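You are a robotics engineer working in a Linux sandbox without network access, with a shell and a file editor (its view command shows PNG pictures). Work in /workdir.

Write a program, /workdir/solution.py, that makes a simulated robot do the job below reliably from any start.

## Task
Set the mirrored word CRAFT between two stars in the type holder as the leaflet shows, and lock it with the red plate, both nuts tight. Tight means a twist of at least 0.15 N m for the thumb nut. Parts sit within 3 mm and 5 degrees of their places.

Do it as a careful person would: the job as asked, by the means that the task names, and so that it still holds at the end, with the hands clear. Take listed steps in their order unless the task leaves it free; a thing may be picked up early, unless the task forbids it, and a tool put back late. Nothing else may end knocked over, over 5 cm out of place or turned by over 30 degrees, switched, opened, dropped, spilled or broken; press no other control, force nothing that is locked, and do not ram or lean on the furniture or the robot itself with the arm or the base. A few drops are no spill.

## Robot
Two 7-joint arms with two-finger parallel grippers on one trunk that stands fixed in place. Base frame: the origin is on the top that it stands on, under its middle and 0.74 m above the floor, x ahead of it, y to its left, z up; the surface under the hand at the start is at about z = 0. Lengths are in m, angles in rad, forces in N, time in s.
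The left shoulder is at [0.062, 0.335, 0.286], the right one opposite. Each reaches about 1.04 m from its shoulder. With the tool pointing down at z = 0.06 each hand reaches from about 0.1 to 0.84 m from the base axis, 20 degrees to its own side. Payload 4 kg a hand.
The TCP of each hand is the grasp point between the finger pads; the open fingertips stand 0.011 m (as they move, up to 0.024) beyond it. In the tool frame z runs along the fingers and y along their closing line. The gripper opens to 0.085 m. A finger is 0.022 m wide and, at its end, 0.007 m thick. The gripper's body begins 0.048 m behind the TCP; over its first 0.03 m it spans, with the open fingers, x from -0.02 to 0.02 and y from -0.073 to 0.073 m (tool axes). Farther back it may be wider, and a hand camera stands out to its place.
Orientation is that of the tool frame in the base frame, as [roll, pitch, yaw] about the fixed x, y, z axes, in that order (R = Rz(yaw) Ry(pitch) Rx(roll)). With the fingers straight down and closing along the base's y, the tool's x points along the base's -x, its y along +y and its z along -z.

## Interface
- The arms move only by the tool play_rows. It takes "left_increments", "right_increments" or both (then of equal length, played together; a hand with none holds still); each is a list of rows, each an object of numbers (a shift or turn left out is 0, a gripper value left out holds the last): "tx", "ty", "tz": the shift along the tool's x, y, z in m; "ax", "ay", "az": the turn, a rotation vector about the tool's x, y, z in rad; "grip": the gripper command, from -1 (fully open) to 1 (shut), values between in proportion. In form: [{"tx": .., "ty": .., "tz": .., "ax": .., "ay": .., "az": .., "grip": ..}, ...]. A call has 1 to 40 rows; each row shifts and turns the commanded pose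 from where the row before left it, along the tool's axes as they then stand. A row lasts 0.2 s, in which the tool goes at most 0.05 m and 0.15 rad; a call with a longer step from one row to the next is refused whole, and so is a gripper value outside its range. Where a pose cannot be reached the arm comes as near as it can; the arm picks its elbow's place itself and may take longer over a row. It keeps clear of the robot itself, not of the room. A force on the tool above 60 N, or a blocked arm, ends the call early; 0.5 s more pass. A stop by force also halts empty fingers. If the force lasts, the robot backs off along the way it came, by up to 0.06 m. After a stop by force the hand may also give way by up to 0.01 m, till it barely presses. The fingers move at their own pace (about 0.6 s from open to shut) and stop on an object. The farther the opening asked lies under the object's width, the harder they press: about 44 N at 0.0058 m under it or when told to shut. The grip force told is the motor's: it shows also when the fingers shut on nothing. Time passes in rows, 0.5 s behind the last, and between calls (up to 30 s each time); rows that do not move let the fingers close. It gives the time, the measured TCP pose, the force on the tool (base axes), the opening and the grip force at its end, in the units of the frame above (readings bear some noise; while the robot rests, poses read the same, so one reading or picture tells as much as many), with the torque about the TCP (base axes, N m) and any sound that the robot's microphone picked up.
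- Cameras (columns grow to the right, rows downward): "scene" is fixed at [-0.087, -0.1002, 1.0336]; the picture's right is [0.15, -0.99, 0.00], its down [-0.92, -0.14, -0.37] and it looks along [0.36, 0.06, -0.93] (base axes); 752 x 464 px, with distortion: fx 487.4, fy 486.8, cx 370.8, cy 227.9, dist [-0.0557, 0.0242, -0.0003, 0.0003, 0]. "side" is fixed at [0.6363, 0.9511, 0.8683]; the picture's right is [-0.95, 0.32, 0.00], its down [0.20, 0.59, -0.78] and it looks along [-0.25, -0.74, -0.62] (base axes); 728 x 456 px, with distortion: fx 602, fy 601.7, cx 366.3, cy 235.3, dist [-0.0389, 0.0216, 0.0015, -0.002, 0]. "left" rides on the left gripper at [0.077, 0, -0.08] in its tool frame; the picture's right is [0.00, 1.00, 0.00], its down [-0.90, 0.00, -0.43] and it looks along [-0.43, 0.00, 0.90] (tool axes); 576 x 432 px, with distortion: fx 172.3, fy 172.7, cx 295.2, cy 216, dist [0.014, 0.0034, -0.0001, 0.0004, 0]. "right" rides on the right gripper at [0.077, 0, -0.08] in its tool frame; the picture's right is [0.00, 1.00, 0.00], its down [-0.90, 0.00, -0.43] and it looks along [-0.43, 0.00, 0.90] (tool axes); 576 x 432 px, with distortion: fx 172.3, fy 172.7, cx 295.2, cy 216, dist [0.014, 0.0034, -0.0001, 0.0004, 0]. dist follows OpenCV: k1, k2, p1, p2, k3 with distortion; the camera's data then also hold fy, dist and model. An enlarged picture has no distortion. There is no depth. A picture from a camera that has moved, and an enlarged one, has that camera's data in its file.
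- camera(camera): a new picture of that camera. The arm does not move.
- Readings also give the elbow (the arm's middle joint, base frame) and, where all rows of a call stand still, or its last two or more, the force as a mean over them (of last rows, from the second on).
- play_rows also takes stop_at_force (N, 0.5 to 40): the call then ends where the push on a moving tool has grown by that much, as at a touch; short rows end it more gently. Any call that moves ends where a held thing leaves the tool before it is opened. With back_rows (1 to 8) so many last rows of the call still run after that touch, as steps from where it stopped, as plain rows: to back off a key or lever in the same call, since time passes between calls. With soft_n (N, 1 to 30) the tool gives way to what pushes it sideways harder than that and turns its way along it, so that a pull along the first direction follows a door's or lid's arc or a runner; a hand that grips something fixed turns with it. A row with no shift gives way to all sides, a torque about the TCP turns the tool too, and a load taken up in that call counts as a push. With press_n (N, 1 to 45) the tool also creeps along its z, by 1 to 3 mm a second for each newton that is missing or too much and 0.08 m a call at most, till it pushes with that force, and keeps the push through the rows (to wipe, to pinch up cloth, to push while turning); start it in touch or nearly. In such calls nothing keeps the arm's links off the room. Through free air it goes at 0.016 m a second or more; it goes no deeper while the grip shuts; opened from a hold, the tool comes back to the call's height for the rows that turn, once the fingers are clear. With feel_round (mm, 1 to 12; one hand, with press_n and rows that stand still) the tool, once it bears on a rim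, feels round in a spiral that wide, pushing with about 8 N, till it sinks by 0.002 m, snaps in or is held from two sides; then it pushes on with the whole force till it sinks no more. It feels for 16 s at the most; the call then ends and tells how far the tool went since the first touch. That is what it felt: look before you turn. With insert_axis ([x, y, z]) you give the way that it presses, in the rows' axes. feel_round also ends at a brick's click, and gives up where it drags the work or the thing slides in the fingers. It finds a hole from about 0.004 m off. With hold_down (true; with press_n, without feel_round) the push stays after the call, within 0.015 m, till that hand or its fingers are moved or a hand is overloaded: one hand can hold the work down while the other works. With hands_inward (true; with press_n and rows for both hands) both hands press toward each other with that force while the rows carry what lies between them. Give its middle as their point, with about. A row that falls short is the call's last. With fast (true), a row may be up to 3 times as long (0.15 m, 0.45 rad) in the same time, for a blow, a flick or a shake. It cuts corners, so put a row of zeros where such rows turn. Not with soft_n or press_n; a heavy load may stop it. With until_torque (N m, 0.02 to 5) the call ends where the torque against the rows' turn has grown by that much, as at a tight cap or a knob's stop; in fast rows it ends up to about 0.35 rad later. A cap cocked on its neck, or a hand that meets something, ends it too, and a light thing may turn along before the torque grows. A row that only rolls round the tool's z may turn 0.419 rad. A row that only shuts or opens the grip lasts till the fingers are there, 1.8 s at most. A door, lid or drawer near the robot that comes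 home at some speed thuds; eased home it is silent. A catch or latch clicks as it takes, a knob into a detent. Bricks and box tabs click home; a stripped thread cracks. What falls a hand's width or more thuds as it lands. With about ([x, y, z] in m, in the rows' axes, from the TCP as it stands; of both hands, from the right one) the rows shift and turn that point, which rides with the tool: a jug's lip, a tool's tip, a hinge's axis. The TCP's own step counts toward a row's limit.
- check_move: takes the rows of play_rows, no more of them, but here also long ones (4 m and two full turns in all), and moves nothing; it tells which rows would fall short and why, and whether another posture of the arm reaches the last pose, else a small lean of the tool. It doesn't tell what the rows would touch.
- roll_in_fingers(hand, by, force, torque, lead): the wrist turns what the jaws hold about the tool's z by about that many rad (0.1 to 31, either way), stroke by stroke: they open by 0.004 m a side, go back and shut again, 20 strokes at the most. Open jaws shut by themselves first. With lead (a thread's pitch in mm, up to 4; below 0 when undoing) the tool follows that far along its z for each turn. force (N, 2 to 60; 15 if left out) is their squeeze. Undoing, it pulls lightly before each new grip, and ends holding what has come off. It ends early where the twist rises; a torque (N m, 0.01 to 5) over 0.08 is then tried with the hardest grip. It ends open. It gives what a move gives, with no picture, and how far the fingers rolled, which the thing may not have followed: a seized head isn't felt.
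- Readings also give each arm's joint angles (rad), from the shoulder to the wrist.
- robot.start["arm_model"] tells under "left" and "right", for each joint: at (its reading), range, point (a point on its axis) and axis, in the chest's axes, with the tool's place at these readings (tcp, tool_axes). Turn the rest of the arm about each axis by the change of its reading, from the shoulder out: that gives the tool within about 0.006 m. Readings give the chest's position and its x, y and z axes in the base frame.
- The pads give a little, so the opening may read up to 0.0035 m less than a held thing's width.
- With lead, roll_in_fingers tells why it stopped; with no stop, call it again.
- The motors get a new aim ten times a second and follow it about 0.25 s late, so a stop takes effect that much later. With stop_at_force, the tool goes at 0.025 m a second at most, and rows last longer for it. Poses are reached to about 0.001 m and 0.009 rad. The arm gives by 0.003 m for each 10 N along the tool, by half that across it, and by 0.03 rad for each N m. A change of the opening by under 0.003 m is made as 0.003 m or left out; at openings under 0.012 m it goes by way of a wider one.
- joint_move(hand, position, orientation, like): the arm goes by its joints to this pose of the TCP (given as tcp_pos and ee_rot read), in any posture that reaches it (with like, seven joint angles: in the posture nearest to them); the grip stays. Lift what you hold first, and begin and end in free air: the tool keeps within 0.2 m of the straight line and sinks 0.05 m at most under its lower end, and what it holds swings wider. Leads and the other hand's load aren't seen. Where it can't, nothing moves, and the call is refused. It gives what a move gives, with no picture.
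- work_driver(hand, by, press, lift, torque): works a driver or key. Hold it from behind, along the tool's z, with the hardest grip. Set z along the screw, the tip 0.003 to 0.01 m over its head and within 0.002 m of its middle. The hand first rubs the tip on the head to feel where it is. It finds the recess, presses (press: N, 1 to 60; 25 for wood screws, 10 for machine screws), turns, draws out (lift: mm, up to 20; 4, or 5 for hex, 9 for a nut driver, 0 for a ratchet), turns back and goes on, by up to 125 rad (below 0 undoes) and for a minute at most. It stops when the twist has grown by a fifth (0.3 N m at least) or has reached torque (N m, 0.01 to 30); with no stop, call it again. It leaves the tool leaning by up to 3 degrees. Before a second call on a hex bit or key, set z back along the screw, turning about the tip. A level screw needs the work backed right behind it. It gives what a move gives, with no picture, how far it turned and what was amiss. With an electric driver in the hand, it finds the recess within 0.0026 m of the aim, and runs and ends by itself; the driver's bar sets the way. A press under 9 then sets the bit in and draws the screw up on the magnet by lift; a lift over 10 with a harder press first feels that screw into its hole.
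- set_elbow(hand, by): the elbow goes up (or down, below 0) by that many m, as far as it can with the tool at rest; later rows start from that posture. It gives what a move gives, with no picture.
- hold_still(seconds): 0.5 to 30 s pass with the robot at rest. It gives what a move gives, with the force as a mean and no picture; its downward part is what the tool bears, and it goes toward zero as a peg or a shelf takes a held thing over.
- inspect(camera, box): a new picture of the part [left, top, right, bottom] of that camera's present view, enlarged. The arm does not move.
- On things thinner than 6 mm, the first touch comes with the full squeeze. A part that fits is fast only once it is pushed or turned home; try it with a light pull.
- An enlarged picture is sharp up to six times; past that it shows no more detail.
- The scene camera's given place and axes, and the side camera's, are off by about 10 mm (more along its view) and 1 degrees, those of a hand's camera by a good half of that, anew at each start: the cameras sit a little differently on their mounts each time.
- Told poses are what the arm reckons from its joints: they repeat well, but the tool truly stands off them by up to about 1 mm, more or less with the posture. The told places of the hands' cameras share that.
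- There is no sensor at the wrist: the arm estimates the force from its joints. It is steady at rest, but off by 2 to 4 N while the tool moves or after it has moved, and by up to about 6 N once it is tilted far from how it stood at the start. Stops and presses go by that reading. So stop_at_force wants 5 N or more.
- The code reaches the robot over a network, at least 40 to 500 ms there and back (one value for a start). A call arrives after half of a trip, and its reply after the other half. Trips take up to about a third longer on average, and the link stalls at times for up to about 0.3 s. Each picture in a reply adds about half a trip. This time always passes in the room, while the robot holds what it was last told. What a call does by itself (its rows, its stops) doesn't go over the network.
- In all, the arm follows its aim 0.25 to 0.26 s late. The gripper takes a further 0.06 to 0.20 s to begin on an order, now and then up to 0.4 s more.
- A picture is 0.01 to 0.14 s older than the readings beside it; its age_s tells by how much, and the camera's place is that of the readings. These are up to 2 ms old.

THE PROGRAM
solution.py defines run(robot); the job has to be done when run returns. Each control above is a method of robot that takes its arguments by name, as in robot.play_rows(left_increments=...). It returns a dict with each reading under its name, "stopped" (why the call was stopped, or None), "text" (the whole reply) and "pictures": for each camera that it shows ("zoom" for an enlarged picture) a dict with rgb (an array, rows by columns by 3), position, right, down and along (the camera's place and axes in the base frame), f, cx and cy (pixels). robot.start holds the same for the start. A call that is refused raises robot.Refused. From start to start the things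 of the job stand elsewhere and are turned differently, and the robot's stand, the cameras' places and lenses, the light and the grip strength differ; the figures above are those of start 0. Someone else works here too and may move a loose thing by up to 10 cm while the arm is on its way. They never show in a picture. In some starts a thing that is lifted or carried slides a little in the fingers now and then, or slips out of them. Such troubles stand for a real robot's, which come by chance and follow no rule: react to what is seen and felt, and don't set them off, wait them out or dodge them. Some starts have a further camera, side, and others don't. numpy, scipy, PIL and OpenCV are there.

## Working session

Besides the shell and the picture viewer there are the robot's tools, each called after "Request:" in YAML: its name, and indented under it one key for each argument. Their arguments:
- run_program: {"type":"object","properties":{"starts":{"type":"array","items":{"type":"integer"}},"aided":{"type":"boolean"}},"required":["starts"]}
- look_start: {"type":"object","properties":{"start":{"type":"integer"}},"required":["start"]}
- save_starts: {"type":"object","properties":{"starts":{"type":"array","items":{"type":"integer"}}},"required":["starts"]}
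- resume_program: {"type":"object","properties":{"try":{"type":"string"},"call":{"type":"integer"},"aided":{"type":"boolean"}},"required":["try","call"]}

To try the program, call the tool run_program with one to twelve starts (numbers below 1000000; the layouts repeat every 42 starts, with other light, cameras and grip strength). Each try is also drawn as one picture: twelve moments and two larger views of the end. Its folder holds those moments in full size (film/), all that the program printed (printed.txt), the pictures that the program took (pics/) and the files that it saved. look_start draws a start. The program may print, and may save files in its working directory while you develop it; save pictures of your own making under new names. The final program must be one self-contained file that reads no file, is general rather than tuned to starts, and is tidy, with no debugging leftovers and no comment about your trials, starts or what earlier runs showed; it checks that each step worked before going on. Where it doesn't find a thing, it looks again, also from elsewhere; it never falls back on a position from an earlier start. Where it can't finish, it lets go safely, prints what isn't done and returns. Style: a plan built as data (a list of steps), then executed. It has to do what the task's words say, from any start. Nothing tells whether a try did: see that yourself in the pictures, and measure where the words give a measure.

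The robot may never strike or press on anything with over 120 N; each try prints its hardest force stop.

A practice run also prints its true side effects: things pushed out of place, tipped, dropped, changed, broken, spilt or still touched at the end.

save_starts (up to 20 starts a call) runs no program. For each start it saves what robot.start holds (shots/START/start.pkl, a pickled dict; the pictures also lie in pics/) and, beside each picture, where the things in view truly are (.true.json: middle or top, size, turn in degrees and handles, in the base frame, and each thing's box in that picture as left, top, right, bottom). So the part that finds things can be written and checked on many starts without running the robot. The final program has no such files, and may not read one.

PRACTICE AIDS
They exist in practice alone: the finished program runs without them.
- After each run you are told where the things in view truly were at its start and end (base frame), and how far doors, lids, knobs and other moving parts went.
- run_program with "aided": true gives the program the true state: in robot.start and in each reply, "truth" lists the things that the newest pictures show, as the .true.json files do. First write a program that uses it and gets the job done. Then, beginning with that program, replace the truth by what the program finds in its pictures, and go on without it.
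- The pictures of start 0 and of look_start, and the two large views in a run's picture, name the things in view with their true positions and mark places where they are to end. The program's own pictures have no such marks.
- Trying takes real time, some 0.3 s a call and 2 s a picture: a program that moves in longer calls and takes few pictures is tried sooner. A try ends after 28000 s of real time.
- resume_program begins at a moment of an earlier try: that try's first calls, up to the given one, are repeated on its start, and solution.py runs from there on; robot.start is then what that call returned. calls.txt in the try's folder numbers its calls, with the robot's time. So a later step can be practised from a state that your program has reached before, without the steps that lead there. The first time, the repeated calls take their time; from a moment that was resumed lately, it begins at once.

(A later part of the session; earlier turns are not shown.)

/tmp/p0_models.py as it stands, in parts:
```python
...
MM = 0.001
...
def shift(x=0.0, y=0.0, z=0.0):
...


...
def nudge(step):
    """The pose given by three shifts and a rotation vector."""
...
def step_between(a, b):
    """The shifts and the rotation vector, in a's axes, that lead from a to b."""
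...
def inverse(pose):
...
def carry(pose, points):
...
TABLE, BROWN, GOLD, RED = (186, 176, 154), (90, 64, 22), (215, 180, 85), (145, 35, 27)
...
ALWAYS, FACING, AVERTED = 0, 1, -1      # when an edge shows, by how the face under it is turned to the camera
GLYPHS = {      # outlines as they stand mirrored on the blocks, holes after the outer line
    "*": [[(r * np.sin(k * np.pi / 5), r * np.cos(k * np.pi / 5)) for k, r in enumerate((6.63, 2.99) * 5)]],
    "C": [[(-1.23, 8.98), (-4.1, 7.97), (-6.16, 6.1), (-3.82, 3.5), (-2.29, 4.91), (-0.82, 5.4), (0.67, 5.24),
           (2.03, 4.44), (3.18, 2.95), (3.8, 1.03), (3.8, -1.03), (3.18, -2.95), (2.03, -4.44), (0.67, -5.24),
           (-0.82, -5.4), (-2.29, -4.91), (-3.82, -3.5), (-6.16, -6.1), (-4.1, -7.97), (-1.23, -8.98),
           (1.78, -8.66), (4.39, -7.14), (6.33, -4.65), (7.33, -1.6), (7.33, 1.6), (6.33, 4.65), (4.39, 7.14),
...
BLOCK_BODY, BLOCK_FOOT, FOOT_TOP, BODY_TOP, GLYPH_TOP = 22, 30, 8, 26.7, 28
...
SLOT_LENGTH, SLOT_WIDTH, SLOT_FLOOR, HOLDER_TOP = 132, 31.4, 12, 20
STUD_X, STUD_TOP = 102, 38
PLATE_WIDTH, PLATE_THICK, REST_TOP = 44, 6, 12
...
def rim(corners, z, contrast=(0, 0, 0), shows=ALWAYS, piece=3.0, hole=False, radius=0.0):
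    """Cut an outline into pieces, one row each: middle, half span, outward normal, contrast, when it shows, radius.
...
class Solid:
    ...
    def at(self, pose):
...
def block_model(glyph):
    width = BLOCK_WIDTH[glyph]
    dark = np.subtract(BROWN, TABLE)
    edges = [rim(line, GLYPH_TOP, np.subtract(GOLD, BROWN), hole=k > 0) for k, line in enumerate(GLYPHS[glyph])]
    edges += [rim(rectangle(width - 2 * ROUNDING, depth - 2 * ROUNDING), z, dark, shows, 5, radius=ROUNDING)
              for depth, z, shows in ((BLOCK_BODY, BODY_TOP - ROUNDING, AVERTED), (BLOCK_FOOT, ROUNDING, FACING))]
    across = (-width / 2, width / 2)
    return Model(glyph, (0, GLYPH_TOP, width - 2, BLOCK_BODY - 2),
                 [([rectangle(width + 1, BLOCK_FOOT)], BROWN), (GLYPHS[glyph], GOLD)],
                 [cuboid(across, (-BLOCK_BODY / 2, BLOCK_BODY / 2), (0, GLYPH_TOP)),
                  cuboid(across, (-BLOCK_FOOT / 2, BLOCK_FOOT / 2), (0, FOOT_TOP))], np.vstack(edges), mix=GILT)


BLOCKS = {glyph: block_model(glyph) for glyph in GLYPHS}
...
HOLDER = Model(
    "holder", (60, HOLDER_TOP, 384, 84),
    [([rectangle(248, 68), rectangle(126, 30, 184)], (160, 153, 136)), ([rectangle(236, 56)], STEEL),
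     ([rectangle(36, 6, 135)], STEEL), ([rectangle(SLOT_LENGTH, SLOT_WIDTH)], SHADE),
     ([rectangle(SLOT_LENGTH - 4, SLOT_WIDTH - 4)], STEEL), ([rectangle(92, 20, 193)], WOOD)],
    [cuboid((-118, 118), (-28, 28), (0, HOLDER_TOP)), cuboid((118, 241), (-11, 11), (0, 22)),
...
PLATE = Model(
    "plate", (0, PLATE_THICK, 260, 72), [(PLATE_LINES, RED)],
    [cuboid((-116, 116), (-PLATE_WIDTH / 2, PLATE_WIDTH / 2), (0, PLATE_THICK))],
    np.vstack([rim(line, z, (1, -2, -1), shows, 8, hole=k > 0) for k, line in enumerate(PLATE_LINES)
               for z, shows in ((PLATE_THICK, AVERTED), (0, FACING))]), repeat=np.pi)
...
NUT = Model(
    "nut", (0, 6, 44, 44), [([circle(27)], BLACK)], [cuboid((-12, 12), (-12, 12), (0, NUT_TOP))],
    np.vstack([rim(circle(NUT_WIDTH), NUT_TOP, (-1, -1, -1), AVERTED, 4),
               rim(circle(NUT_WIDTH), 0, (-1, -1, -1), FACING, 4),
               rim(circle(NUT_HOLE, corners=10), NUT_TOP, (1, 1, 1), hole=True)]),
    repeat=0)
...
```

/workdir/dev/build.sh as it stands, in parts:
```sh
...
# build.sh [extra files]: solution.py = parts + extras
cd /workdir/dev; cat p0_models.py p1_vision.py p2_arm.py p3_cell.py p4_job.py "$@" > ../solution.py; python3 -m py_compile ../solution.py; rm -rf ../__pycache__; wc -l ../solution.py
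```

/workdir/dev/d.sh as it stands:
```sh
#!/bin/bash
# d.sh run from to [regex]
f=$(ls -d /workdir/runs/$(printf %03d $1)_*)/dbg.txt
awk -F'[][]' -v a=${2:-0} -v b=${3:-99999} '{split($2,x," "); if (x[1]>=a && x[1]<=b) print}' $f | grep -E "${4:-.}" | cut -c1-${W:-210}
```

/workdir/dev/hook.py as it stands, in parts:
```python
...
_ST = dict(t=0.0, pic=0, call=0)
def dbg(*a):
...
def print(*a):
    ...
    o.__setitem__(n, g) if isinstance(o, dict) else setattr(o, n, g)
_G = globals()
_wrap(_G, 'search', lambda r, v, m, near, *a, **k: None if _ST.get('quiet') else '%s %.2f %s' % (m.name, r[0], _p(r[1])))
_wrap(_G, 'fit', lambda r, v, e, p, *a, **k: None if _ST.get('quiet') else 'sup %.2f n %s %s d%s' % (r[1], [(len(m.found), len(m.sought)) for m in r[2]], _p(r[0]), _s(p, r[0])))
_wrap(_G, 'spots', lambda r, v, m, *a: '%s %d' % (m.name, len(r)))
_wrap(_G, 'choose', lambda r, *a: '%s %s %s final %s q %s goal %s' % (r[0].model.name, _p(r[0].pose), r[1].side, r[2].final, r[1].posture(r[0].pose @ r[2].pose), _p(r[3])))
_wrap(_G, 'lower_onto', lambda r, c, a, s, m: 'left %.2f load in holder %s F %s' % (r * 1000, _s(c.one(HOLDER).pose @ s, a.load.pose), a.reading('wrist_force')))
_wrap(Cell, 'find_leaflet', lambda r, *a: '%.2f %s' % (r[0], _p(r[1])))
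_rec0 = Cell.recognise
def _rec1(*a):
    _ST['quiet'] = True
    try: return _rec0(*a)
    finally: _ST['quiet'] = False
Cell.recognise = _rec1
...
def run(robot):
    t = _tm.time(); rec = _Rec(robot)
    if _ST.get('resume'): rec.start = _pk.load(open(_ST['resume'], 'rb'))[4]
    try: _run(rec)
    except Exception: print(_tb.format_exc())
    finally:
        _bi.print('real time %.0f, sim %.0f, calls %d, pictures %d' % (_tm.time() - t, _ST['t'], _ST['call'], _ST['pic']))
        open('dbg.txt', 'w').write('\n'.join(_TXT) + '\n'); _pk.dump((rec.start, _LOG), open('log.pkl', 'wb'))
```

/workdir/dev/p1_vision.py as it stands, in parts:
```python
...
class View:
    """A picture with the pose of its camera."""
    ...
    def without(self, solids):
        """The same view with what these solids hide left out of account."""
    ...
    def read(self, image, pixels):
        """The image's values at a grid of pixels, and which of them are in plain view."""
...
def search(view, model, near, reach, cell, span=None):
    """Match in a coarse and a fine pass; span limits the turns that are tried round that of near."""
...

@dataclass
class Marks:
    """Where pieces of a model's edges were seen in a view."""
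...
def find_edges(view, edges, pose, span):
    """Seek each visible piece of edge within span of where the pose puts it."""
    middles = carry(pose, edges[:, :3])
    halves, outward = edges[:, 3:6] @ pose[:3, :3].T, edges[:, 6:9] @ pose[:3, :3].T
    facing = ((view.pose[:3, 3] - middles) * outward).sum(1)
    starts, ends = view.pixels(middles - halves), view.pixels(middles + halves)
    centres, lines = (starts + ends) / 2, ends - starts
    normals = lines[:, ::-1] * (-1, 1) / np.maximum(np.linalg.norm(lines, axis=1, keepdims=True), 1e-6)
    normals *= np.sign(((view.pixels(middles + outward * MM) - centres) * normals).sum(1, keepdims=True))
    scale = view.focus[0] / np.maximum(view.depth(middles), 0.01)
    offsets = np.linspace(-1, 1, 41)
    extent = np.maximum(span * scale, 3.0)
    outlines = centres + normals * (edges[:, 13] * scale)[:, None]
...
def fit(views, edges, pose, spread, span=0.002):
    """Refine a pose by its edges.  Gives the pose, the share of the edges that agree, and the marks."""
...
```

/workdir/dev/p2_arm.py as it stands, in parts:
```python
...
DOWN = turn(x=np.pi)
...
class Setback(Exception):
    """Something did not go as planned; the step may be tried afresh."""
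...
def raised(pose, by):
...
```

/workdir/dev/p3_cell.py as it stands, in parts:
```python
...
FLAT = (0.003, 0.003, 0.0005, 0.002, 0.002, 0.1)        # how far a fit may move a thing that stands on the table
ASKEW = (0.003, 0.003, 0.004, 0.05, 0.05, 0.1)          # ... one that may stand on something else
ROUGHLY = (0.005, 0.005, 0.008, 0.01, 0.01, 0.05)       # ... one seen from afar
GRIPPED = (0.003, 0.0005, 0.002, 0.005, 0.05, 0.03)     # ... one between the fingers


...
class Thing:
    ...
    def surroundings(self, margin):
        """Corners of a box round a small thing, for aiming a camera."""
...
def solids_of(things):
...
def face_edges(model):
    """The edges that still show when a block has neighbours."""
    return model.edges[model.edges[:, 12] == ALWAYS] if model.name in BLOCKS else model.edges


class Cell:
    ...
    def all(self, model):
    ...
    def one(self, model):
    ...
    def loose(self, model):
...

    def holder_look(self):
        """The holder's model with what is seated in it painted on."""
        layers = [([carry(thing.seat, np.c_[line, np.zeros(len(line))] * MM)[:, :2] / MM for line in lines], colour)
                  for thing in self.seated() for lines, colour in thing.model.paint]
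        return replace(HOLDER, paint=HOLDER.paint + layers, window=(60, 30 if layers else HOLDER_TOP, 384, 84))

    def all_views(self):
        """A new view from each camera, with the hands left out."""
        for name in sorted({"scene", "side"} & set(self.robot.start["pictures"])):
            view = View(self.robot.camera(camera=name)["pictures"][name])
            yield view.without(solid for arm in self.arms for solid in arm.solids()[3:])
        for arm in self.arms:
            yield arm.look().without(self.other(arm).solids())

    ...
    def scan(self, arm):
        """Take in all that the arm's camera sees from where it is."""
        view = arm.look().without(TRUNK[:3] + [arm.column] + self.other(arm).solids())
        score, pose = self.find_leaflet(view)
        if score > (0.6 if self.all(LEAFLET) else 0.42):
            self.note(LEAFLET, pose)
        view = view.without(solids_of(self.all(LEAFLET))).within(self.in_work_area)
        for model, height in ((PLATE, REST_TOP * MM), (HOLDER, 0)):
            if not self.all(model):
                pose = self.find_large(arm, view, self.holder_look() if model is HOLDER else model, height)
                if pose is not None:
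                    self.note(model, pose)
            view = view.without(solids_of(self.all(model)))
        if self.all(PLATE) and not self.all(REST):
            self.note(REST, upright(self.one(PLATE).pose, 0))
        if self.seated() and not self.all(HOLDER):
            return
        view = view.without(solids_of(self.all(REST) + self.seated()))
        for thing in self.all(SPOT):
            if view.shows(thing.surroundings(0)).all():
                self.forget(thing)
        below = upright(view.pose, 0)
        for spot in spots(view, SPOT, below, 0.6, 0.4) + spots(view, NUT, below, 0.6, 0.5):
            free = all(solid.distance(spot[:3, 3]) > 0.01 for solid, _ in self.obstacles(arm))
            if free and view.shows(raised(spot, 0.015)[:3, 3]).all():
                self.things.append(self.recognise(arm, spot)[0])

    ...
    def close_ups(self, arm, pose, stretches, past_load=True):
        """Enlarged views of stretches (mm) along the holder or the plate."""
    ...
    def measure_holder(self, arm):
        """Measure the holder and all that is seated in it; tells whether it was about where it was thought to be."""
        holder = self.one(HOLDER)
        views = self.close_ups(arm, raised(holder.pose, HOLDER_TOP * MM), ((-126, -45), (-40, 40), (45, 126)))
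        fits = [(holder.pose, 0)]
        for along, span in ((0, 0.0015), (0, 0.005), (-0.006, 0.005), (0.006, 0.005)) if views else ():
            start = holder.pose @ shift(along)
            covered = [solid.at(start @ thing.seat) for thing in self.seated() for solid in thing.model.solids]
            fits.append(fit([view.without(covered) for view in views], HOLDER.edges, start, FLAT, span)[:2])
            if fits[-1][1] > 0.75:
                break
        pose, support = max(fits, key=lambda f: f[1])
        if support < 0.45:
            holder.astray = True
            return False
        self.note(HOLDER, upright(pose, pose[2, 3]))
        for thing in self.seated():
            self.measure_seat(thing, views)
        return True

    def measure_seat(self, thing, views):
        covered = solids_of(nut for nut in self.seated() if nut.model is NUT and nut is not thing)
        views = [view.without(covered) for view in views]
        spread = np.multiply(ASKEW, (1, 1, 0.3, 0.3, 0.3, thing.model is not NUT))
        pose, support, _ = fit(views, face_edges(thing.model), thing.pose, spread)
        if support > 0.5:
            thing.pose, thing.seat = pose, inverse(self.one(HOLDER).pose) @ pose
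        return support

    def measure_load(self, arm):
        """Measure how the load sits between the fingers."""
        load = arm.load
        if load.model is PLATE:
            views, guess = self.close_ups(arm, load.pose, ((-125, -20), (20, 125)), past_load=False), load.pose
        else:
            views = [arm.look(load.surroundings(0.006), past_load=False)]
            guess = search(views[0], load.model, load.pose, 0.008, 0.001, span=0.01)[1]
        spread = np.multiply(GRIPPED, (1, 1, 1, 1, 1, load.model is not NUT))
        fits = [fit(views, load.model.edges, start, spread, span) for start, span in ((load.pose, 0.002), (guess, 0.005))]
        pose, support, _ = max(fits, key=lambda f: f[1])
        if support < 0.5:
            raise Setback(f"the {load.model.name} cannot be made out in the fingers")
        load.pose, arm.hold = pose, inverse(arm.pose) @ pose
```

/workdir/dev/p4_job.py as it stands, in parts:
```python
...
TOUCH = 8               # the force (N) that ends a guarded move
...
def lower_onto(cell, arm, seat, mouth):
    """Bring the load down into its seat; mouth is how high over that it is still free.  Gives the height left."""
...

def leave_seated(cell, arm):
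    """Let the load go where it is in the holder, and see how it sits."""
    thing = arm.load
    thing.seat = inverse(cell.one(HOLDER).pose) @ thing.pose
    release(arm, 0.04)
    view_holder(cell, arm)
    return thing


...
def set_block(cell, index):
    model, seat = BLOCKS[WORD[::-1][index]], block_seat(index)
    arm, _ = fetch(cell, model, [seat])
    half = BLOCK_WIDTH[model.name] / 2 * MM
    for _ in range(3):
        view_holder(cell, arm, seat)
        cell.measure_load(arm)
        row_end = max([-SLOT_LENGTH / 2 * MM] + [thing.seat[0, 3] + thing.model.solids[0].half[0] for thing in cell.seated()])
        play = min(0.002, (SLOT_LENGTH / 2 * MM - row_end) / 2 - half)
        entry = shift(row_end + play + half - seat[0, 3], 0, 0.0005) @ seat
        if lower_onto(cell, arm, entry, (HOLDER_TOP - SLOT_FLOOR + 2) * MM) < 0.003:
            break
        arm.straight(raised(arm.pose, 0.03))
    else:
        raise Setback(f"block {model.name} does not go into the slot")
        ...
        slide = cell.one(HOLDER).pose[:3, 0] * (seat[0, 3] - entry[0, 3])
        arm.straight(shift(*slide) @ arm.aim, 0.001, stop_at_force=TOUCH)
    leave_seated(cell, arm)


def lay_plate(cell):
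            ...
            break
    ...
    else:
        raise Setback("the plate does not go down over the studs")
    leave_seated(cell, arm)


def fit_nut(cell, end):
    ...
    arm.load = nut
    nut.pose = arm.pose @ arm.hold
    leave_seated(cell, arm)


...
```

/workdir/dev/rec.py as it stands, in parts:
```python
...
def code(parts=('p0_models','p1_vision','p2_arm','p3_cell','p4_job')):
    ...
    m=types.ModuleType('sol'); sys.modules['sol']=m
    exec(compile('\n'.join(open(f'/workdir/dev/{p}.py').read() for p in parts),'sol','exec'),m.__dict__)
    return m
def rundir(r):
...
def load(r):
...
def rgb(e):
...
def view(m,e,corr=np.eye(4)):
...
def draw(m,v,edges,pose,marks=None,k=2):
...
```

View /workdir/runs/014_start0/film.png

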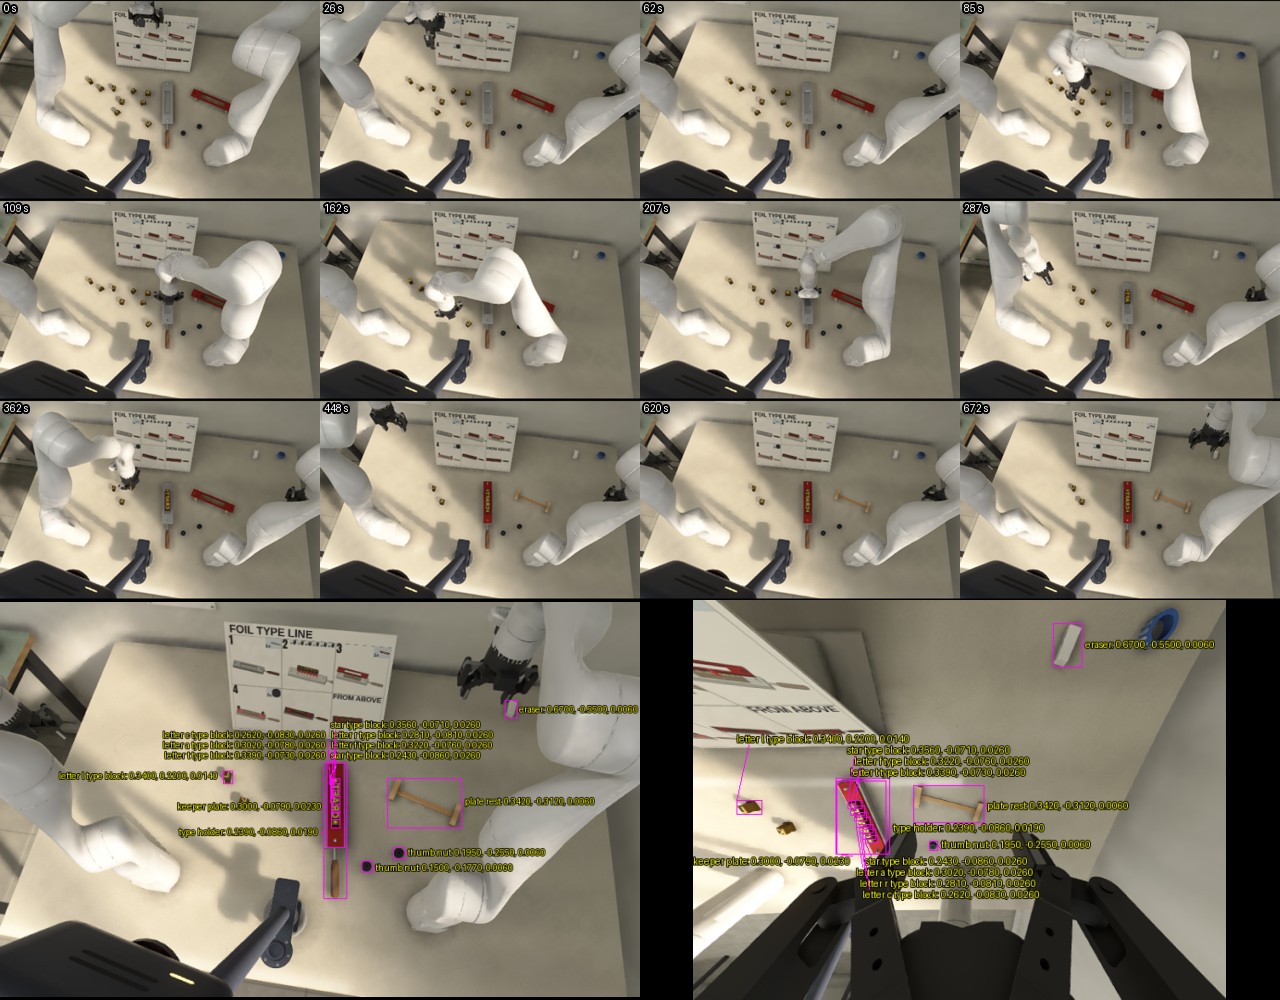

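```bash
cd /workdir; mkdir -p dev/bak; cp dev/p*.py dev/bak/; W=230 dev/d.sh 14 0 999 'STEP|lower_onto|measure_holder|>>|STOP|SOUND|choose|calibrate' | cut -c1-250 | sed 's/seats.* \([A-Z*a-z]*([^)]*)\) *$/last \1/'
```

```text
[  0   0   0.0] STEP 0 at call 0
[ 40  26  66.4] >> Done: find the parts
[ 40  26  66.4] STEP 1 at call 40
[ 40  26  66.4] choose * (206.1 167.8 0.0|-134.2) right final True q [ 0.52  1.29  0.04 -0.49  0.  ] goal (-57.5 0.0 12.0|-0.0) 
[ 57  31  91.9] calibrate right [1.44 1.50 -3.48|0.3 0.1 3.2] (13.2s)
[ 70  35 109.4] measure_holder True (299.4 -78.6 0.0|-172.7) seats  
[ 75  36 117.6] lower_onto left 0.22 load in holder [0.54 -0.05 0.22|2.9 -2.1 3.7] F [-0.5, -0.1, 0.4] (5.6s)
[ 83  39 122.7] measure_holder True (299.5 -78.6 0.2|-172.7) last *(-56.6 0.3 13.1|-0.1)
[ 83  39 122.7] >> Done: set block 1, *
[ 83  39 122.7] STEP 2 at call 83
[ 83  39 122.7] choose T (278.3 47.1 0.0|-157.0) right final True q [ 0.43  1.05  0.04 -0.65  0.  ] goal (-40.2 0.0 12.0|-0.0) 
[ 94  43 138.2] choose T (195.0 87.0 0.0|-147.9) right final True q [ 0.44  1.26  0.04 -0.7   0.  ] goal (-40.2 0.0 12.0|-0.0) 
[110  47 164.8] measure_holder True (299.6 -78.5 0.1|-172.6) last *(-56.7 0.3 13.0|0.0)
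[115  48 172.6] lower_onto left 0.34 load in holder [-0.31 -0.71 0.34|5.1 0.9 0.1] F [0.9, -0.8, 1.1] (6.0s)
[123  51 177.8] measure_holder True (299.2 -78.4 -0.3|-172.7) last T(-40.0 0.1 11.6|-0.1)
[123  51 177.8] >> Done: set block 2, T
[123  51 177.8] STEP 3 at call 123
[123  51 177.8] choose F (325.5 284.2 0.0|39.3) right final True q [ 0.67  1.16  0.04 -0.47  0.  ] goal (-22.5 0.0 12.0|-0.0) 
[136  55 195.7] measure_holder True (299.3 -78.3 0.0|-172.7) last T(-40.5 0.2 11.4|0.1)
[144  56 205.8] lower_onto left 2.27 load in holder [-0.02 -0.21 2.27|-1.7 3.5 1.5] F [-0.6, -2.8, 4.6] (7.7s)
[152  59 211.1] measure_holder True (299.4 -78.4 0.0|-172.7) last T(-40.2 0.1 11.1|-0.3)
[152  59 211.1] >> Done: set block 3, F
[152  59 211.1] STEP 4 at call 152
[152  59 211.1] choose A (335.0 31.7 0.0|11.4) left final True q [ 0.41 -0.82  0.04  1.02  0.  ] goal (-2.8 0.0 12.0|-0.0) 
[169  64 239.1] calibrate left [0.90 1.57 -8.11|1.3 5.4 5.5] (14.5s)
[182  68 256.3] measure_holder True (299.1 -78.6 0.7|-172.6) last T(-40.2 0.2 11.6|-0.3)
[187  69 263.8] lower_onto left -0.30 load in holder [0.12 -0.07 -0.30|3.8 -2.0 0.4] F [-0.4, -1.9, -1.0] (5.1s)
[195  72 269.3] measure_holder True (299.0 -78.5 0.8|-172.6) last T(-40.1 0.2 11.7|-0.0)
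[195  72 269.3] >> Done: set block 4, A
[195  72 269.3] STEP 5 at call 195
[195  72 269.3] choose R (364.9 353.3 0.0|127.9) left final True q [0.3  0.08 0.04 2.15 0.  ] goal (18.5 0.0 12.0|-0.0) 
[211  76 300.6] measure_holder True (299.3 -78.4 0.5|-172.6) last T(-39.9 0.2 11.9|0.0)
[219  77 310.9] lower_onto left 0.09 load in holder [0.13 0.17 0.09|0.3 0.9 3.5] F [-0.9, -0.7, -0.2] (7.7s)
[227  80 316.1] measure_holder True (299.1 -78.6 0.6|-172.5) last T(-40.0 0.1 11.9|-0.6)
[227  80 316.1] >> Done: set block 5, R
[227  80 316.1] STEP 6 at call 227
[227  80 316.1] choose C (170.8 0.0 0.0|-128.2) left final True q [ 0.35 -1.25  0.04  2.16  0.  ] goal (38.2 0.0 12.0|-0.0) 
[240  84 336.0] measure_holder True (298.6 -78.5 0.6|-172.5) last T(-40.0 -0.1 12.2|0.1)
[245  85 343.4] lower_onto left 0.03 load in holder [0.30 0.07 0.04|2.5 3.9 2.6] F [1.0, -1.2, -1.9] (5.0s)
[253  88 349.0] measure_holder True (298.6 -78.4 0.6|-172.5) last T(-39.9 -0.1 12.2|0.1)
[253  88 349.0] >> Done: set block 6, C
[253  88 349.0] STEP 7 at call 253
[253  88 349.0] choose * (337.1 109.8 0.0|58.8) left final True q [ 0.35 -0.66  0.04  1.69  0.  ] goal (56.0 0.0 12.0|-0.0) 
[266  92 369.6] measure_holder True (299.3 -78.6 0.9|-172.5) last T(-39.8 0.1 12.4|-0.1)
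[275  93 381.1] lower_onto left 0.02 load in holder [0.17 -0.12 0.02|-0.9 -1.3 2.7] F [-1.0, -2.8, -1.2] (8.5s)
[282  96 385.0] measure_holder True (299.3 -78.6 0.5|-172.6) last T(-39.6 0.1 12.4|0.1)
[282  96 385.0] >> Done: set block 7, *
[282  96 385.0] STEP 8 at call 282
[282  96 385.0] choose plate (338.6 -326.6 12.0|-106.6) left final True q [ 0.65 -1.08  0.04 -0.78  0.28] goal (0.0 0.0 20.0|180.0) 
[297 102 403.0] measure_holder True (299.0 -78.9 0.6|-172.6) last T(-39.8 -0.2 12.4|-0.0)
[304 104 412.6] lower_onto left 0.80 load in holder [-0.28 0.08 0.80|0.6 0.0 1.9] F [-0.9, -3.1, 0.3] (7.9s)
[311 107 416.4] measure_holder False False seats plate(0.3 -0.1 20.8|-179.9) *(56.9 0.3 13.2|-0.0) C(38.3 0.4 12.5|-0.1) A(-2.5 -0.8 13.1|-0.1) *(-56.9 -0.8 15.2|-0.1) F(-21.9 -0.6 13.1|-0.4) R(18.7 0.2 11.6|-0.3) T(-39.8 -0.2 12.
[326 112 442.5] >> Setback in 'lay the plate on': not everything that is needed can be found
[376 122 553.4] >> Setback in 'lay the plate on': not everything that is needed can be found
[427 132 671.3] >> Setback in 'lay the plate on': not everything that is needed can be found
[427 132 671.3] >> Not done: lay the plate on; tighten the nut at the free end; tighten the nut at the handle; take the hands away
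```

```bash
cd /workdir; W=200 dev/d.sh 14 123 152 | cut -c1-230; W=260 dev/d.sh 14 282 312 'fit|search|straight|load|grip'
```

```text
[123  51 177.8] fit sup 0.99 n [(25, 25), (37, 38), (37, 37)] (299.2 -78.4 -0.3|-172.7) d[0.41 -0.11 -0.36|0.8 0.8 -1.0] 
[123  51 177.8] fit sup 1.00 n [(20, 20), (0, 0), (0, 0)] (355.5 -71.6 12.8|-172.7) d[-0.05 0.03 0.11|0.2 -0.2 -1.2] 
[123  51 177.8] fit sup 1.00 n [(10, 10), (10, 10), (0, 0)] (338.9 -73.4 11.3|-172.8) d[-0.36 0.31 -0.57|-0.3 -0.7 -1.7] 
[123  51 177.8] measure_holder True (299.2 -78.4 -0.3|-172.7) seats *(-56.7 0.4 13.1|-0.0) T(-40.0 0.1 11.6|-0.1) 
[123  51 177.8] >> Done: set block 2, T
[123  51 177.8] STEP 3 at call 123
[123  51 177.8] choose F (325.5 284.2 0.0|39.3) right final True q [ 0.67  1.16  0.04 -0.47  0.  ] goal (-22.5 0.0 12.0|-0.0) 
[124  51 180.3] grip 36.0 -> 37.2 
[126  51 183.1] travel right (328.3 286.4 85.9|39.3) err [-0.62 -0.28 0.23|-1.6 2.0 0.6] j [ 1.17  1.08  0.03  0.79 -0.03  1.28 -0.46] 
[127  52 183.1] recognise F 1.89 (327.2 288.6 0.0|38.5) 
[128  52 185.3] straight False (330.0 290.7 59.9|38.5) err [0.66 0.19 -0.17|3.6 -2.0 4.2] F [-0.3, -0.8, 0.9] 
[129  52 187.5] straight False (330.0 290.7 35.9|38.5) err [0.54 -0.30 -0.47|3.6 -2.0 2.2] F [0.1, -0.4, 1.0] 
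[130  52 188.8] grip 0.0 -> 22.0 
[131  52 190.5] straight False (330.1 291.0 86.1|38.4) err [-0.56 0.78 -0.22|1.8 -3.0 1.1] F [-0.3, -1.0, -1.5] 
[133  52 195.7] travel right (340.9 -73.2 140.0|-172.8) err [-0.99 -0.27 -0.30|0.4 -1.0 -2.4] j [ 0.22  0.5  -0.72  1.96  0.44  0.84  2.09] (4.7s)
[136  55 195.7] fit sup 1.00 n [(15, 15), (38, 38), (35, 35)] (299.3 -78.3 0.0|-172.7) d[-0.06 -0.14 0.29|0.5 0.7 0.6] 
[136  55 195.7] fit sup 1.00 n [(20, 20), (0, 0), (0, 0)] (355.6 -71.4 13.1|-172.7) d[-0.02 -0.02 -0.04|-1.0 -1.0 1.0] 
[136  55 195.7] fit sup 1.00 n [(22, 22), (3, 3), (0, 0)] (339.4 -73.3 11.4|-172.6) d[-0.48 0.07 -0.19|0.7 -3.4 3.2] 
[136  55 195.7] measure_holder True (299.3 -78.3 0.0|-172.7) seats *(-56.7 0.4 13.1|0.0) T(-40.5 0.2 11.4|0.1) 
[137  56 195.7] search F 0.90 (346.2 -72.2 104.2|-170.1) 
[137  56 195.7] fit sup 0.82 n [(24, 24)] (345.5 -72.2 106.4|-172.5) d[0.20 -0.67 2.23|1.4 49.7 0.9] 
[137  56 195.7] fit sup 0.83 n [(24, 25)] (345.4 -72.1 106.5|-171.9) d[0.73 -0.26 2.31|-0.2 52.5 -31.9] 
[137  56 195.7] measure_load hold [-3.54 -0.74 -33.79|-5.0 50.5 13.8] w 22.0 
[139  56 198.8] travel right (318.3 -76.3 83.9|-173.5) err [-1.11 -0.70 -0.22|-1.7 -4.4 -1.6] j [ 0.3   0.59 -0.63  2.04  0.49  0.7   2.01] 
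[140  56 199.7] straight False (318.3 -76.3 83.9|-173.5) err [-0.88 -0.17 -0.01|-1.7 -1.4 -1.6] F [0.7, -0.5, -1.4] 
[141  56 200.6] straight False (318.3 -76.3 83.9|-173.5) err [-0.97 -0.18 -0.01|-1.7 -1.4 -1.6] F [0.7, -0.5, -1.4] 
[142  56 201.5] straight False (318.3 -76.3 83.9|-173.5) err [0.33 -0.23 0.25|0.3 -1.4 -1.6] F [0.4, -0.6, -1.6] 
[143  56 203.7] straight False (318.3 -76.3 56.4|-173.5) err [0.33 -0.03 -0.15|0.4 -1.4 -2.6] F [0.9, -0.8, -0.3] 
[144  56 205.8] straight False (318.3 -76.3 46.4|-173.5) err [0.21 0.13 -2.26|-1.7 -3.4 -1.6] F [-0.6, -2.8, 4.6] 
[144  56 205.8] lower_onto left 2.27 load in holder [-0.02 -0.21 2.27|-1.7 3.5 1.5] F [-0.6, -2.8, 4.6] (7.7s)
[145  56 206.9] straight False (319.8 -76.1 47.1|-173.4) err [1.46 0.05 -1.52|-1.0 -0.4 -4.1] F [-3.7, -3.0, 7.0] 
[146  56 208.5] grip 34.0 -> 34.0 
[147  56 209.8] straight False (319.0 -76.2 87.9|-173.4) err [-1.31 -0.19 0.86|-0.6 -2.2 -0.9] F [0.4, -0.3, -1.5] 
[149  56 211.1] travel right (341.0 -73.4 140.0|-173.3) err [-0.99 0.15 0.65|3.5 2.0 2.2] j [ 0.2   0.53 -0.72  1.92  0.41  0.89  2.12] 
[152  59 211.1] fit sup 1.00 n [(24, 24), (33, 33), (35, 35)] (299.4 -78.4 0.0|-172.7) d[-0.17 0.17 0.04|0.4 1.3 0.3] 
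[152  59 211.1] fit sup 1.00 n [(20, 20), (0, 0), (0, 0)] (355.6 -71.5 13.0|-172.7) d[0.16 -0.01 -0.13|-0.6 -1.2 -1.0] 
[152  59 211.1] fit sup 1.00 n [(0, 0), (24, 24), (0, 0)] (320.5 -75.5 13.4|-173.4) d[-0.07 0.04 -1.45|-2.4 -3.1 -17.4] 
[152  59 211.1] fit sup 1.00 n [(22, 22), (3, 3), (0, 0)] (339.4 -73.4 11.1|-173.0) d[0.24 -0.06 -0.28|-2.6 -2.9 -6.9] 
[152  59 211.1] measure_holder True (299.4 -78.4 0.0|-172.7) seats *(-56.6 0.4 12.9|-0.0) F(-21.2 -0.1 13.3|-0.7) T(-40.2 0.1 11.1|-0.3) 
[152  59 211.1] >> Done: set block 3, F
[152  59 211.1] STEP 4 at call 152
[152  59 211.1] choose A (335.0 31.7 0.0|11.4) left final True q [ 0.41 -0.82  0.04  1.02  0.  ] goal (-2.8 0.0 12.0|-0.0) 
[282  96 385.0] fit sup 1.00 n [(24, 24), (26, 26), (25, 25)] (299.3 -78.6 0.5|-172.6) d[-0.02 0.02 -0.39|-0.3 0.9 -0.5] 
[282  96 385.0] fit sup 1.00 n [(0, 0), (0, 0), (20, 20)] (242.9 -86.2 13.7|-172.6) d[-0.13 0.39 0.68|-0.2 -1.1 -3.5] 
[282  96 385.0] fit sup 1.00 n [(0, 0), (16, 16), (5, 5)] (261.3 -83.9 13.0|-172.7) d[0.05 -0.03 -0.09|0.0 -0.3 -0.5] 
[282  96 385.0] fit sup 1.00 n [(0, 0), (28, 28), (0, 0)] (301.4 -78.0 13.3|-172.6) d[0.10 -0.04 0.12|-0.0 0.2 1.0] 
[282  96 385.0] fit sup 1.00 n [(20, 20), (0, 0), (0, 0)] (354.4 -71.8 15.6|-172.6) d[0.07 -0.05 0.09|-0.3 0.6 2.4] 
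[282  96 385.0] fit sup 1.00 n [(1, 1), (24, 24), (0, 0)] (320.6 -75.6 13.3|-172.3) d[0.16 -0.08 0.31|-0.1 3.0 1.0] 
[282  96 385.0] fit sup 1.00 n [(0, 0), (43, 43), (0, 0)] (280.8 -81.2 12.2|-172.9) d[0.10 -0.00 -0.07|0.6 -0.3 -0.8] 
[282  96 385.0] fit sup 1.00 n [(22, 22), (5, 5), (0, 0)] (338.5 -73.6 13.0|-172.5) d[0.20 -0.02 0.01|1.6 -4.2 3.0] 
[283  96 387.6] grip 58.0 -> 58.0 
[286  97 390.6] search plate 0.91 (341.6 -312.9 12.0|-106.6) 
[288  99 390.6] fit sup 0.75 n [(33, 33), (45, 45)] (340.8 -312.1 12.7|-106.6) d[-0.57 -0.98 0.73|3.5 0.3 -0.1] 
[289  99 392.9] straight False (341.8 -308.5 62.2|-106.6) err [0.05 0.44 0.08|-2.6 0.1 2.1] F [-0.8, -0.2, -2.2] 
[290  99 394.8] straight False (341.8 -308.5 38.2|-106.6) err [-0.54 0.73 -0.19|-2.6 -1.9 2.2] F [-1.3, -1.0, 0.2] 
[291  99 396.6] grip 0.0 -> 44.0 
[292  99 398.6] straight False (341.6 -308.4 88.4|-106.7) err [0.29 0.49 -0.37|0.1 0.5 1.1] F [-1.3, -1.1, -0.4] 
[297 102 403.0] fit sup 0.90 n [(19, 19), (10, 10), (0, 0)] (299.0 -78.9 0.6|-172.6) d[0.30 0.25 0.03|-0.2 -0.1 -0.3] 
[297 102 403.0] fit sup 0.00 n [(0, 0), (0, 0), (0, 0)] (242.6 -86.5 13.8|-172.6) d[-0.00 -0.00 0.00|0.0 -0.0 0.0] 
[297 102 403.0] fit sup 0.00 n [(0, 0), (0, 0), (0, 0)] (261.0 -84.2 13.1|-172.7) d[-0.00 -0.00 0.00|0.0 0.0 0.0] 
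[297 102 403.0] fit sup 1.00 n [(0, 0), (21, 21), (0, 0)] (301.4 -77.7 13.7|-172.7) d[-0.32 -0.48 0.29|2.2 -1.6 -1.8] 
[297 102 403.0] fit sup 1.00 n [(20, 20), (0, 0), (0, 0)] (355.3 -70.7 15.7|-172.7) d[-1.37 -1.21 0.04|0.9 -0.8 -0.2] 
[297 102 403.0] fit sup 1.00 n [(0, 0), (24, 24), (0, 0)] (320.6 -75.5 13.6|-172.9) d[-0.37 -0.41 0.25|3.0 -1.8 -10.4] 
[297 102 403.0] fit sup 0.49 n [(0, 0), (7, 7), (0, 0)] (280.3 -81.4 12.2|-173.0) d[0.20 -0.06 0.01|0.1 0.1 -2.5] 
[297 102 403.0] fit sup 1.00 n [(1, 1), (22, 22), (0, 0)] (338.5 -73.5 13.0|-172.6) d[-0.27 -0.32 -0.01|-0.4 2.4 -1.9] 
[299 104 403.0] fit sup 0.86 n [(25, 25), (45, 45)] (294.5 -13.0 113.9|7.3) d[0.57 0.07 0.61|-1.0 5.7 -0.3] 
[299 104 403.0] fit sup 0.81 n [(25, 25), (45, 45)] (294.7 -13.0 114.0|7.3) d[0.71 0.06 0.62|-1.6 7.4 -0.3] 
[299 104 403.0] measure_load hold [-3.15 0.07 -25.59|-0.7 285.0 2.1] w 44.0 
[302 104 408.0] straight False (294.9 -79.5 68.0|7.3) err [0.36 0.53 -0.00|-1.2 5.0 2.2] F [-1.1, -1.7, -1.8] 
[303 104 408.9] straight False (294.9 -79.5 68.0|7.3) err [-0.02 0.40 0.30|-0.5 -2.0 -3.6] F [-0.2, -0.9, -1.8] 
[304 104 412.6] straight False (294.9 -79.5 46.0|7.3) err [-0.04 -0.05 -0.85|1.1 -0.0 -1.6] F [-0.9, -3.1, 0.3] (4.2s)
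[304 104 412.6] lower_onto left 0.80 load in holder [-0.28 0.08 0.80|0.6 0.0 1.9] F [-0.9, -3.1, 0.3] (7.9s)
[305 104 413.7] grip 56.0 -> 56.0 
[306 104 415.0] straight False (294.8 -79.4 86.1|7.4) err [0.21 0.18 0.04|-0.5 -0.0 -0.8] F [-2.6, -0.8, 0.8] 
[311 107 416.4] fit sup 0.00 n [(18, 18), (22, 22), (20, 20)] (299.0 -78.6 0.6|-172.6) d[-0.00 -0.31 0.05|0.0 -0.9 0.4] 
[311 107 416.4] fit sup 0.00 n [(18, 18), (22, 22), (20, 20)] (299.0 -78.6 0.6|-172.6) d[-0.00 -0.31 0.04|0.0 -0.8 0.4] 
[311 107 416.4] fit sup 0.00 n [(19, 20), (22, 22), (18, 18)] (304.9 -77.8 0.6|-172.6) d[0.00 -0.31 -0.01|0.0 -0.9 0.4] 
[311 107 416.4] fit sup 0.00 n [(16, 16), (22, 22), (20, 20)] (293.0 -79.4 0.6|-172.6) d[-0.00 -0.30 0.06|0.0 -0.6 0.3] 
```

```bash
cd /workdir; cat > dev/t4.py <<'E'
import sys; sys.path.insert(0,'dev')
from rec import *
m=code(); st,L=load(14)
corr={'right':m.nudge(np.array([1.44,1.5,-3.48,.3,.1,3.2])/1000),'left':m.nudge(np.array([.9,1.57,-8.11,1.3,5.4,5.5])/1000)}
ims=[]
for k,g,h in ((56,'F',[-3.54,-0.74,-33.79,-5.0,50.5,13.8]),(48,'T',[-3,0,-35.9,0,0,0])):
    e=L[k-1]; v=view(m,e,corr[e['cam']]); tool=v.told@m.inverse(m.CAMERA)
    rd=e['readings']; tool=m.shift(*rd[e['cam']+'_tcp_pos']); tool[:3,:3]=m.Rotation.from_euler('xyz',rd[e['cam']+'_ee_rot']).as_matrix()
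    p=tool@m.DOWN@m.nudge(np.array(h)/1000)
    p,s,mk=m.fit([v],m.BLOCKS[g].edges,p,m.GRIPPED)
    print(s,m.step_between(m.DOWN,m.inverse(tool)@p)*1000)
    ims.append(draw(m,v,m.BLOCKS[g].edges,p,mk[0],1))
cv2.imwrite('v/a.png',np.hstack(ims))
E
python3 dev/t4.py
```

```text
0.7894736842105263 [ -3.53  -0.81 -33.74  -5.69  53.12  11.47]
0.375 [ -0.98  -0.28 -35.57   0.88 -92.63  -3.11]
```

View /workdir/v/a.png

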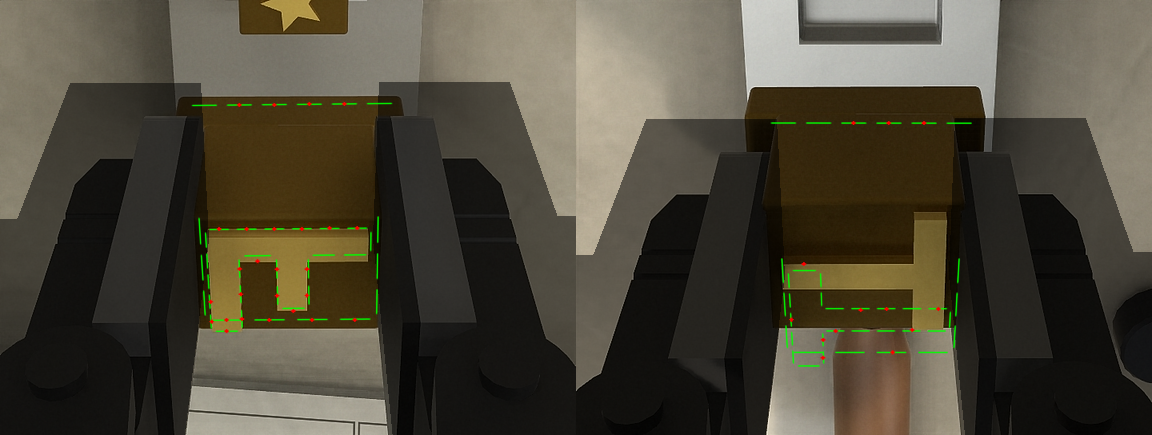

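```bash
cd /workdir; cat > dev/ed.py <<'E'
def sub(f,a,b,n=1):
    f='/workdir/dev/'+{'0':'p0_models.py','1':'p1_vision.py','2':'p2_arm.py','3':'p3_cell.py','4':'p4_job.py','h':'hook.py'}[str(f)]
    s=open(f).read(); assert s.count(a)>=1,(f,a); open(f,'w').write(s.replace(a,b) if n==0 else s.replace(a,b,n))
def between(f,a,b,new):
    f='/workdir/dev/'+{'0':'p0_models.py','1':'p1_vision.py','2':'p2_arm.py','3':'p3_cell.py','4':'p4_job.py','h':'hook.py'}[str(f)]
    s=open(f).read(); i=s.index(a); j=s.index(b,i+1) if b else len(s); open(f,'w').write(s[:i]+new+s[j:])
E
python3 - <<'E'
import sys; sys.path.insert(0,'dev')
from ed import *
sub(0,'''    edges = [rim(line, GLYPH_TOP, np.subtract(GOLD, BROWN), hole=k > 0) for k, line in enumerate(GLYPHS[glyph])]
''','''    edges = [rim(line, z, np.subtract(GOLD, BROWN), shows, hole=k > 0) for k, line in enumerate(GLYPHS[glyph])
             for z, shows in ((GLYPH_TOP, AVERTED), (BODY_TOP, FACING))]
''')
sub(0,'''@dataclass
class Solid:''','''def moved(edges, pose):
    """Pieces of edge, given in the frame in which their thing has this pose."""
    return np.c_[carry(pose, edges[:, :3]), edges[:, 3:6] @ pose[:3, :3].T, edges[:, 6:9] @ pose[:3, :3].T, edges[:, 9:]]


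@dataclass
class Solid:''')
sub(1,'''    middles = carry(pose, edges[:, :3])
    halves, outward = edges[:, 3:6] @ pose[:3, :3].T, edges[:, 6:9] @ pose[:3, :3].T
''','''    middles, halves, outward = np.hsplit(moved(edges, pose)[:, :9], 3)
''')
sub(3,"return model.edges[model.edges[:, 12] == ALWAYS] if model.name in BLOCKS else model.edges","return model.edges[model.edges[:, 13] == 0]")
between(3,'    def holder_look','    def all_views','''    def holder_look(self):
        """The holder's model with what is seated in it painted on; the plate's edges stand in for those it covers."""
        seated = sorted(self.seated(), key=lambda thing: thing.model is not PLATE)
        layers = [([carry(thing.seat, np.c_[line, np.zeros(len(line))] * MM)[:, :2] / MM for line in lines], colour)
                  for thing in seated for lines, colour in thing.model.paint]
        look = replace(HOLDER, paint=HOLDER.paint + layers, window=(60, 30 if layers else HOLDER_TOP, 384, 84))
        if seated and seated[0].model is PLATE:
            flanks = HOLDER.edges[np.abs(HOLDER.edges[:, 1]) > 0.027]
            look.edges = np.vstack([flanks, moved(PLATE.edges, seated[0].seat)])
        return look

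''')
sub(3,'''            view = view.without(solids_of(self.all(model)))
''','''            view = view.without(solids_of(self.loose(model)))
''')
between(3,'        fits = [(holder.pose, 0)]','            if fits[-1][1] > 0.75','''        edges, fits = self.holder_look().edges, [(holder.pose, 0)]
        standing = [thing for thing in self.seated() if thing.model is not PLATE]
        for along, span in ((0, 0.0015), (0, 0.005), (-0.006, 0.005), (0.006, 0.005)) if views else ():
            start = holder.pose @ shift(along)
            covered = [solid.at(start @ thing.seat) for thing in standing for solid in thing.model.solids]
            fits.append(fit([view.without(covered) for view in views], edges, start, FLAT, span)[:2])
''')
sub(3,'''        for thing in self.seated():
            self.measure_seat(thing, views)
''','''        for thing in standing:
            self.measure_seat(thing, views)
''')
sub(3,"spread = np.multiply(ASKEW, (1, 1, 0.3, 0.3, 0.3, thing.model is not NUT))","spread = np.multiply(FLAT, (1, 1, 0, 0, 0, thing.model is not NUT))")
between(3,'    def measure_load',None,'''    def measure_load(self, arm):
        """Measure how the load sits between the fingers."""
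        load = arm.load
        if load.model is PLATE:
            views, guess = self.close_ups(arm, load.pose, ((-125, -20), (20, 125)), past_load=False), load.pose
        else:
            views = [arm.look(load.surroundings(0.006), past_load=False)]
            guess = search(views[0], load.model, load.pose, 0.008, 0.001, span=0.01)[1]
        fits = []
        for start, spread, span in ((load.pose, GRIPPED, 0.0012), (load.pose, SLIPPED, 0.003), (guess, SLIPPED, 0.005)):
            spread = np.multiply(spread, (1, 1, 1, 1, 1, load.model is not NUT))
            fits.append(fit(views, load.model.edges, start, spread, span)[:2])
            if fits[-1][1] > 0.75:
                break
        pose, support = max(fits, key=lambda f: f[1])
        if support < 0.5:
            raise Setback(f"the {load.model.name} cannot be made out in the fingers")
        load.pose, arm.hold = pose, inverse(arm.pose) @ pose
''')
sub(3,'''GRIPPED = (0.003, 0.0005, 0.002, 0.005, 0.05, 0.03)     # ... one between the fingers
''','''GRIPPED = (0.002, 0.0003, 0.0001, 0.002, 0.003, 0.01)   # ... one between the fingers
SLIPPED = (0.003, 0.0003, 0.003, 0.002, 0.05, 0.01)     # ... one that has slid between them
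''')
sub(4,'''def leave_seated(cell, arm):
    """Let the load go where it is in the holder, and see how it sits."""
    thing = arm.load
    thing.seat = inverse(cell.one(HOLDER).pose) @ thing.pose
''','''def leave_seated(cell, arm, seat):
    """Let the load go in its seat, and see how it sits."""
    thing = arm.load
    thing.seat, thing.pose = seat, cell.one(HOLDER).pose @ seat
''')
sub(4,'''        if lower_onto(cell, arm, entry, (HOLDER_TOP - SLOT_FLOOR + 2) * MM) < 0.003:''','''        left = lower_onto(cell, arm, entry, (HOLDER_TOP - SLOT_FLOOR + 2) * MM)
        if left < 0.004:''')
sub(4,'''shift(*slide) @ arm.aim, 0.001, stop_at_force=TOUCH)
    leave_seated(cell, arm)''','''shift(*slide) @ raised(arm.aim, max(left, 0)), 0.001, stop_at_force=TOUCH)
    leave_seated(cell, arm, seat)''')
sub(4,'''over the studs")
    leave_seated(cell, arm)''','''over the studs")
    leave_seated(cell, arm, seat)''')
sub(4,'''    nut.pose = arm.pose @ arm.hold
    leave_seated(cell, arm)''','''    leave_seated(cell, arm, shift(end * STUD_X * MM, 0, (HOLDER_TOP + PLATE_THICK) * MM))''')
sub('h','''_G = globals()
''','''_G = globals()
import zlib as _zl
_FITS = []
_vi = View.__init__
def _vi2(s, *a): _vi(s, *a); s.idx = _ST['pic']
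View.__init__ = _vi2
_fit0 = fit
def fit(views, edges, pose, spread, span=0.002):
    r = _fit0(views, edges, pose, spread, span)
    _FITS.append((_ST['call'], [(v.idx, v.pose, _zl.compress(v.clear.astype(np.uint8).tobytes())) for v in views], edges.astype(np.float32), pose, spread, span, r[0], r[1]))
    return r
''')
sub('h',"open('log.pkl', 'wb'))","open('log.pkl', 'wb')); _pk.dump(_FITS, open('fits.pkl', 'wb'))")
E
cat > dev/res.sh <<'E'
#!/bin/bash
# res.sh run step : build a program that goes on from that step of that run; prints the call number
d=$(ls -d /workdir/runs/$(printf %03d $1)_*)
cat > /workdir/dev/xr.py <<X
_ST['resume'] = '$d/state$2.pkl'
PLAN = PLAN[$2:${3}]
X
/workdir/dev/build.sh hook.py xr.py; grep "STEP $2 " $d/dbg.txt; basename $d
E
chmod +x dev/res.sh; dev/res.sh 14 8; sed -n 278,286p runs/014_start0/calls.txt | cut -c1-150
cat >> dev/rec.py <<'E'
def fits(m,r,call,last=None):
    import zlib
    st,L=load(r); out=[]
    for c,vs,edges,pose,spread,span,res,sup in pickle.load(open(rundir(r)+'/fits.pkl','rb')):
        if call<=c<=(last or call):
            views=[]
            for idx,vp,z in vs:
                v=m.View(rgb(L[idx-1])); v.pose=vp; v.clear=np.frombuffer(zlib.decompress(z),np.uint8).reshape(v.clear.shape).copy(); views.append(v)
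            out.append(dict(call=c,views=views,edges=edges.astype(float),pose=pose,spread=spread,span=span,res=res,sup=sup))
    return out
E
cat > dev/sf.py <<'E'
# sf.py run call [k ...] : draw the k-th fits made at that call
import sys; sys.path.insert(0,'/workdir/dev')
from rec import *
m=code(); ims=[]
for spec in sys.argv[2:]:
    call,k=(spec.split(':')+['0'])[:2]
    f=fits(m,sys.argv[1],int(call))[int(k)]
    for v in f['views']:
        im=draw(m,v,f['edges'],f['res'],m.find_edges(v,f['edges'],f['res'],0.0006),1); cv2.putText(im,'%s %.2f'%(spec,f['sup']),(5,15),0,0.5,(0,255,255)); ims.append(im)
n=min(3,len(ims))
while len(ims)%n: ims.append(0*ims[0])
cv2.imwrite('/workdir/v/a.png',np.vstack([np.hstack(ims[i:i+n]) for i in range(0,len(ims),n)]))
E
```

```text
1489 ../solution.py
[282  96 385.0] STEP 8 at call 282
014_start0
278 383.7 s check_move
279 385.0 s play_rows
280 385.2 s inspect
281 385.6 s inspect
282 385.9 s inspect
283 387.6 s play_rows
284 387.9 s check_move
285 390.6 s play_rows
286 390.8 s camera
```

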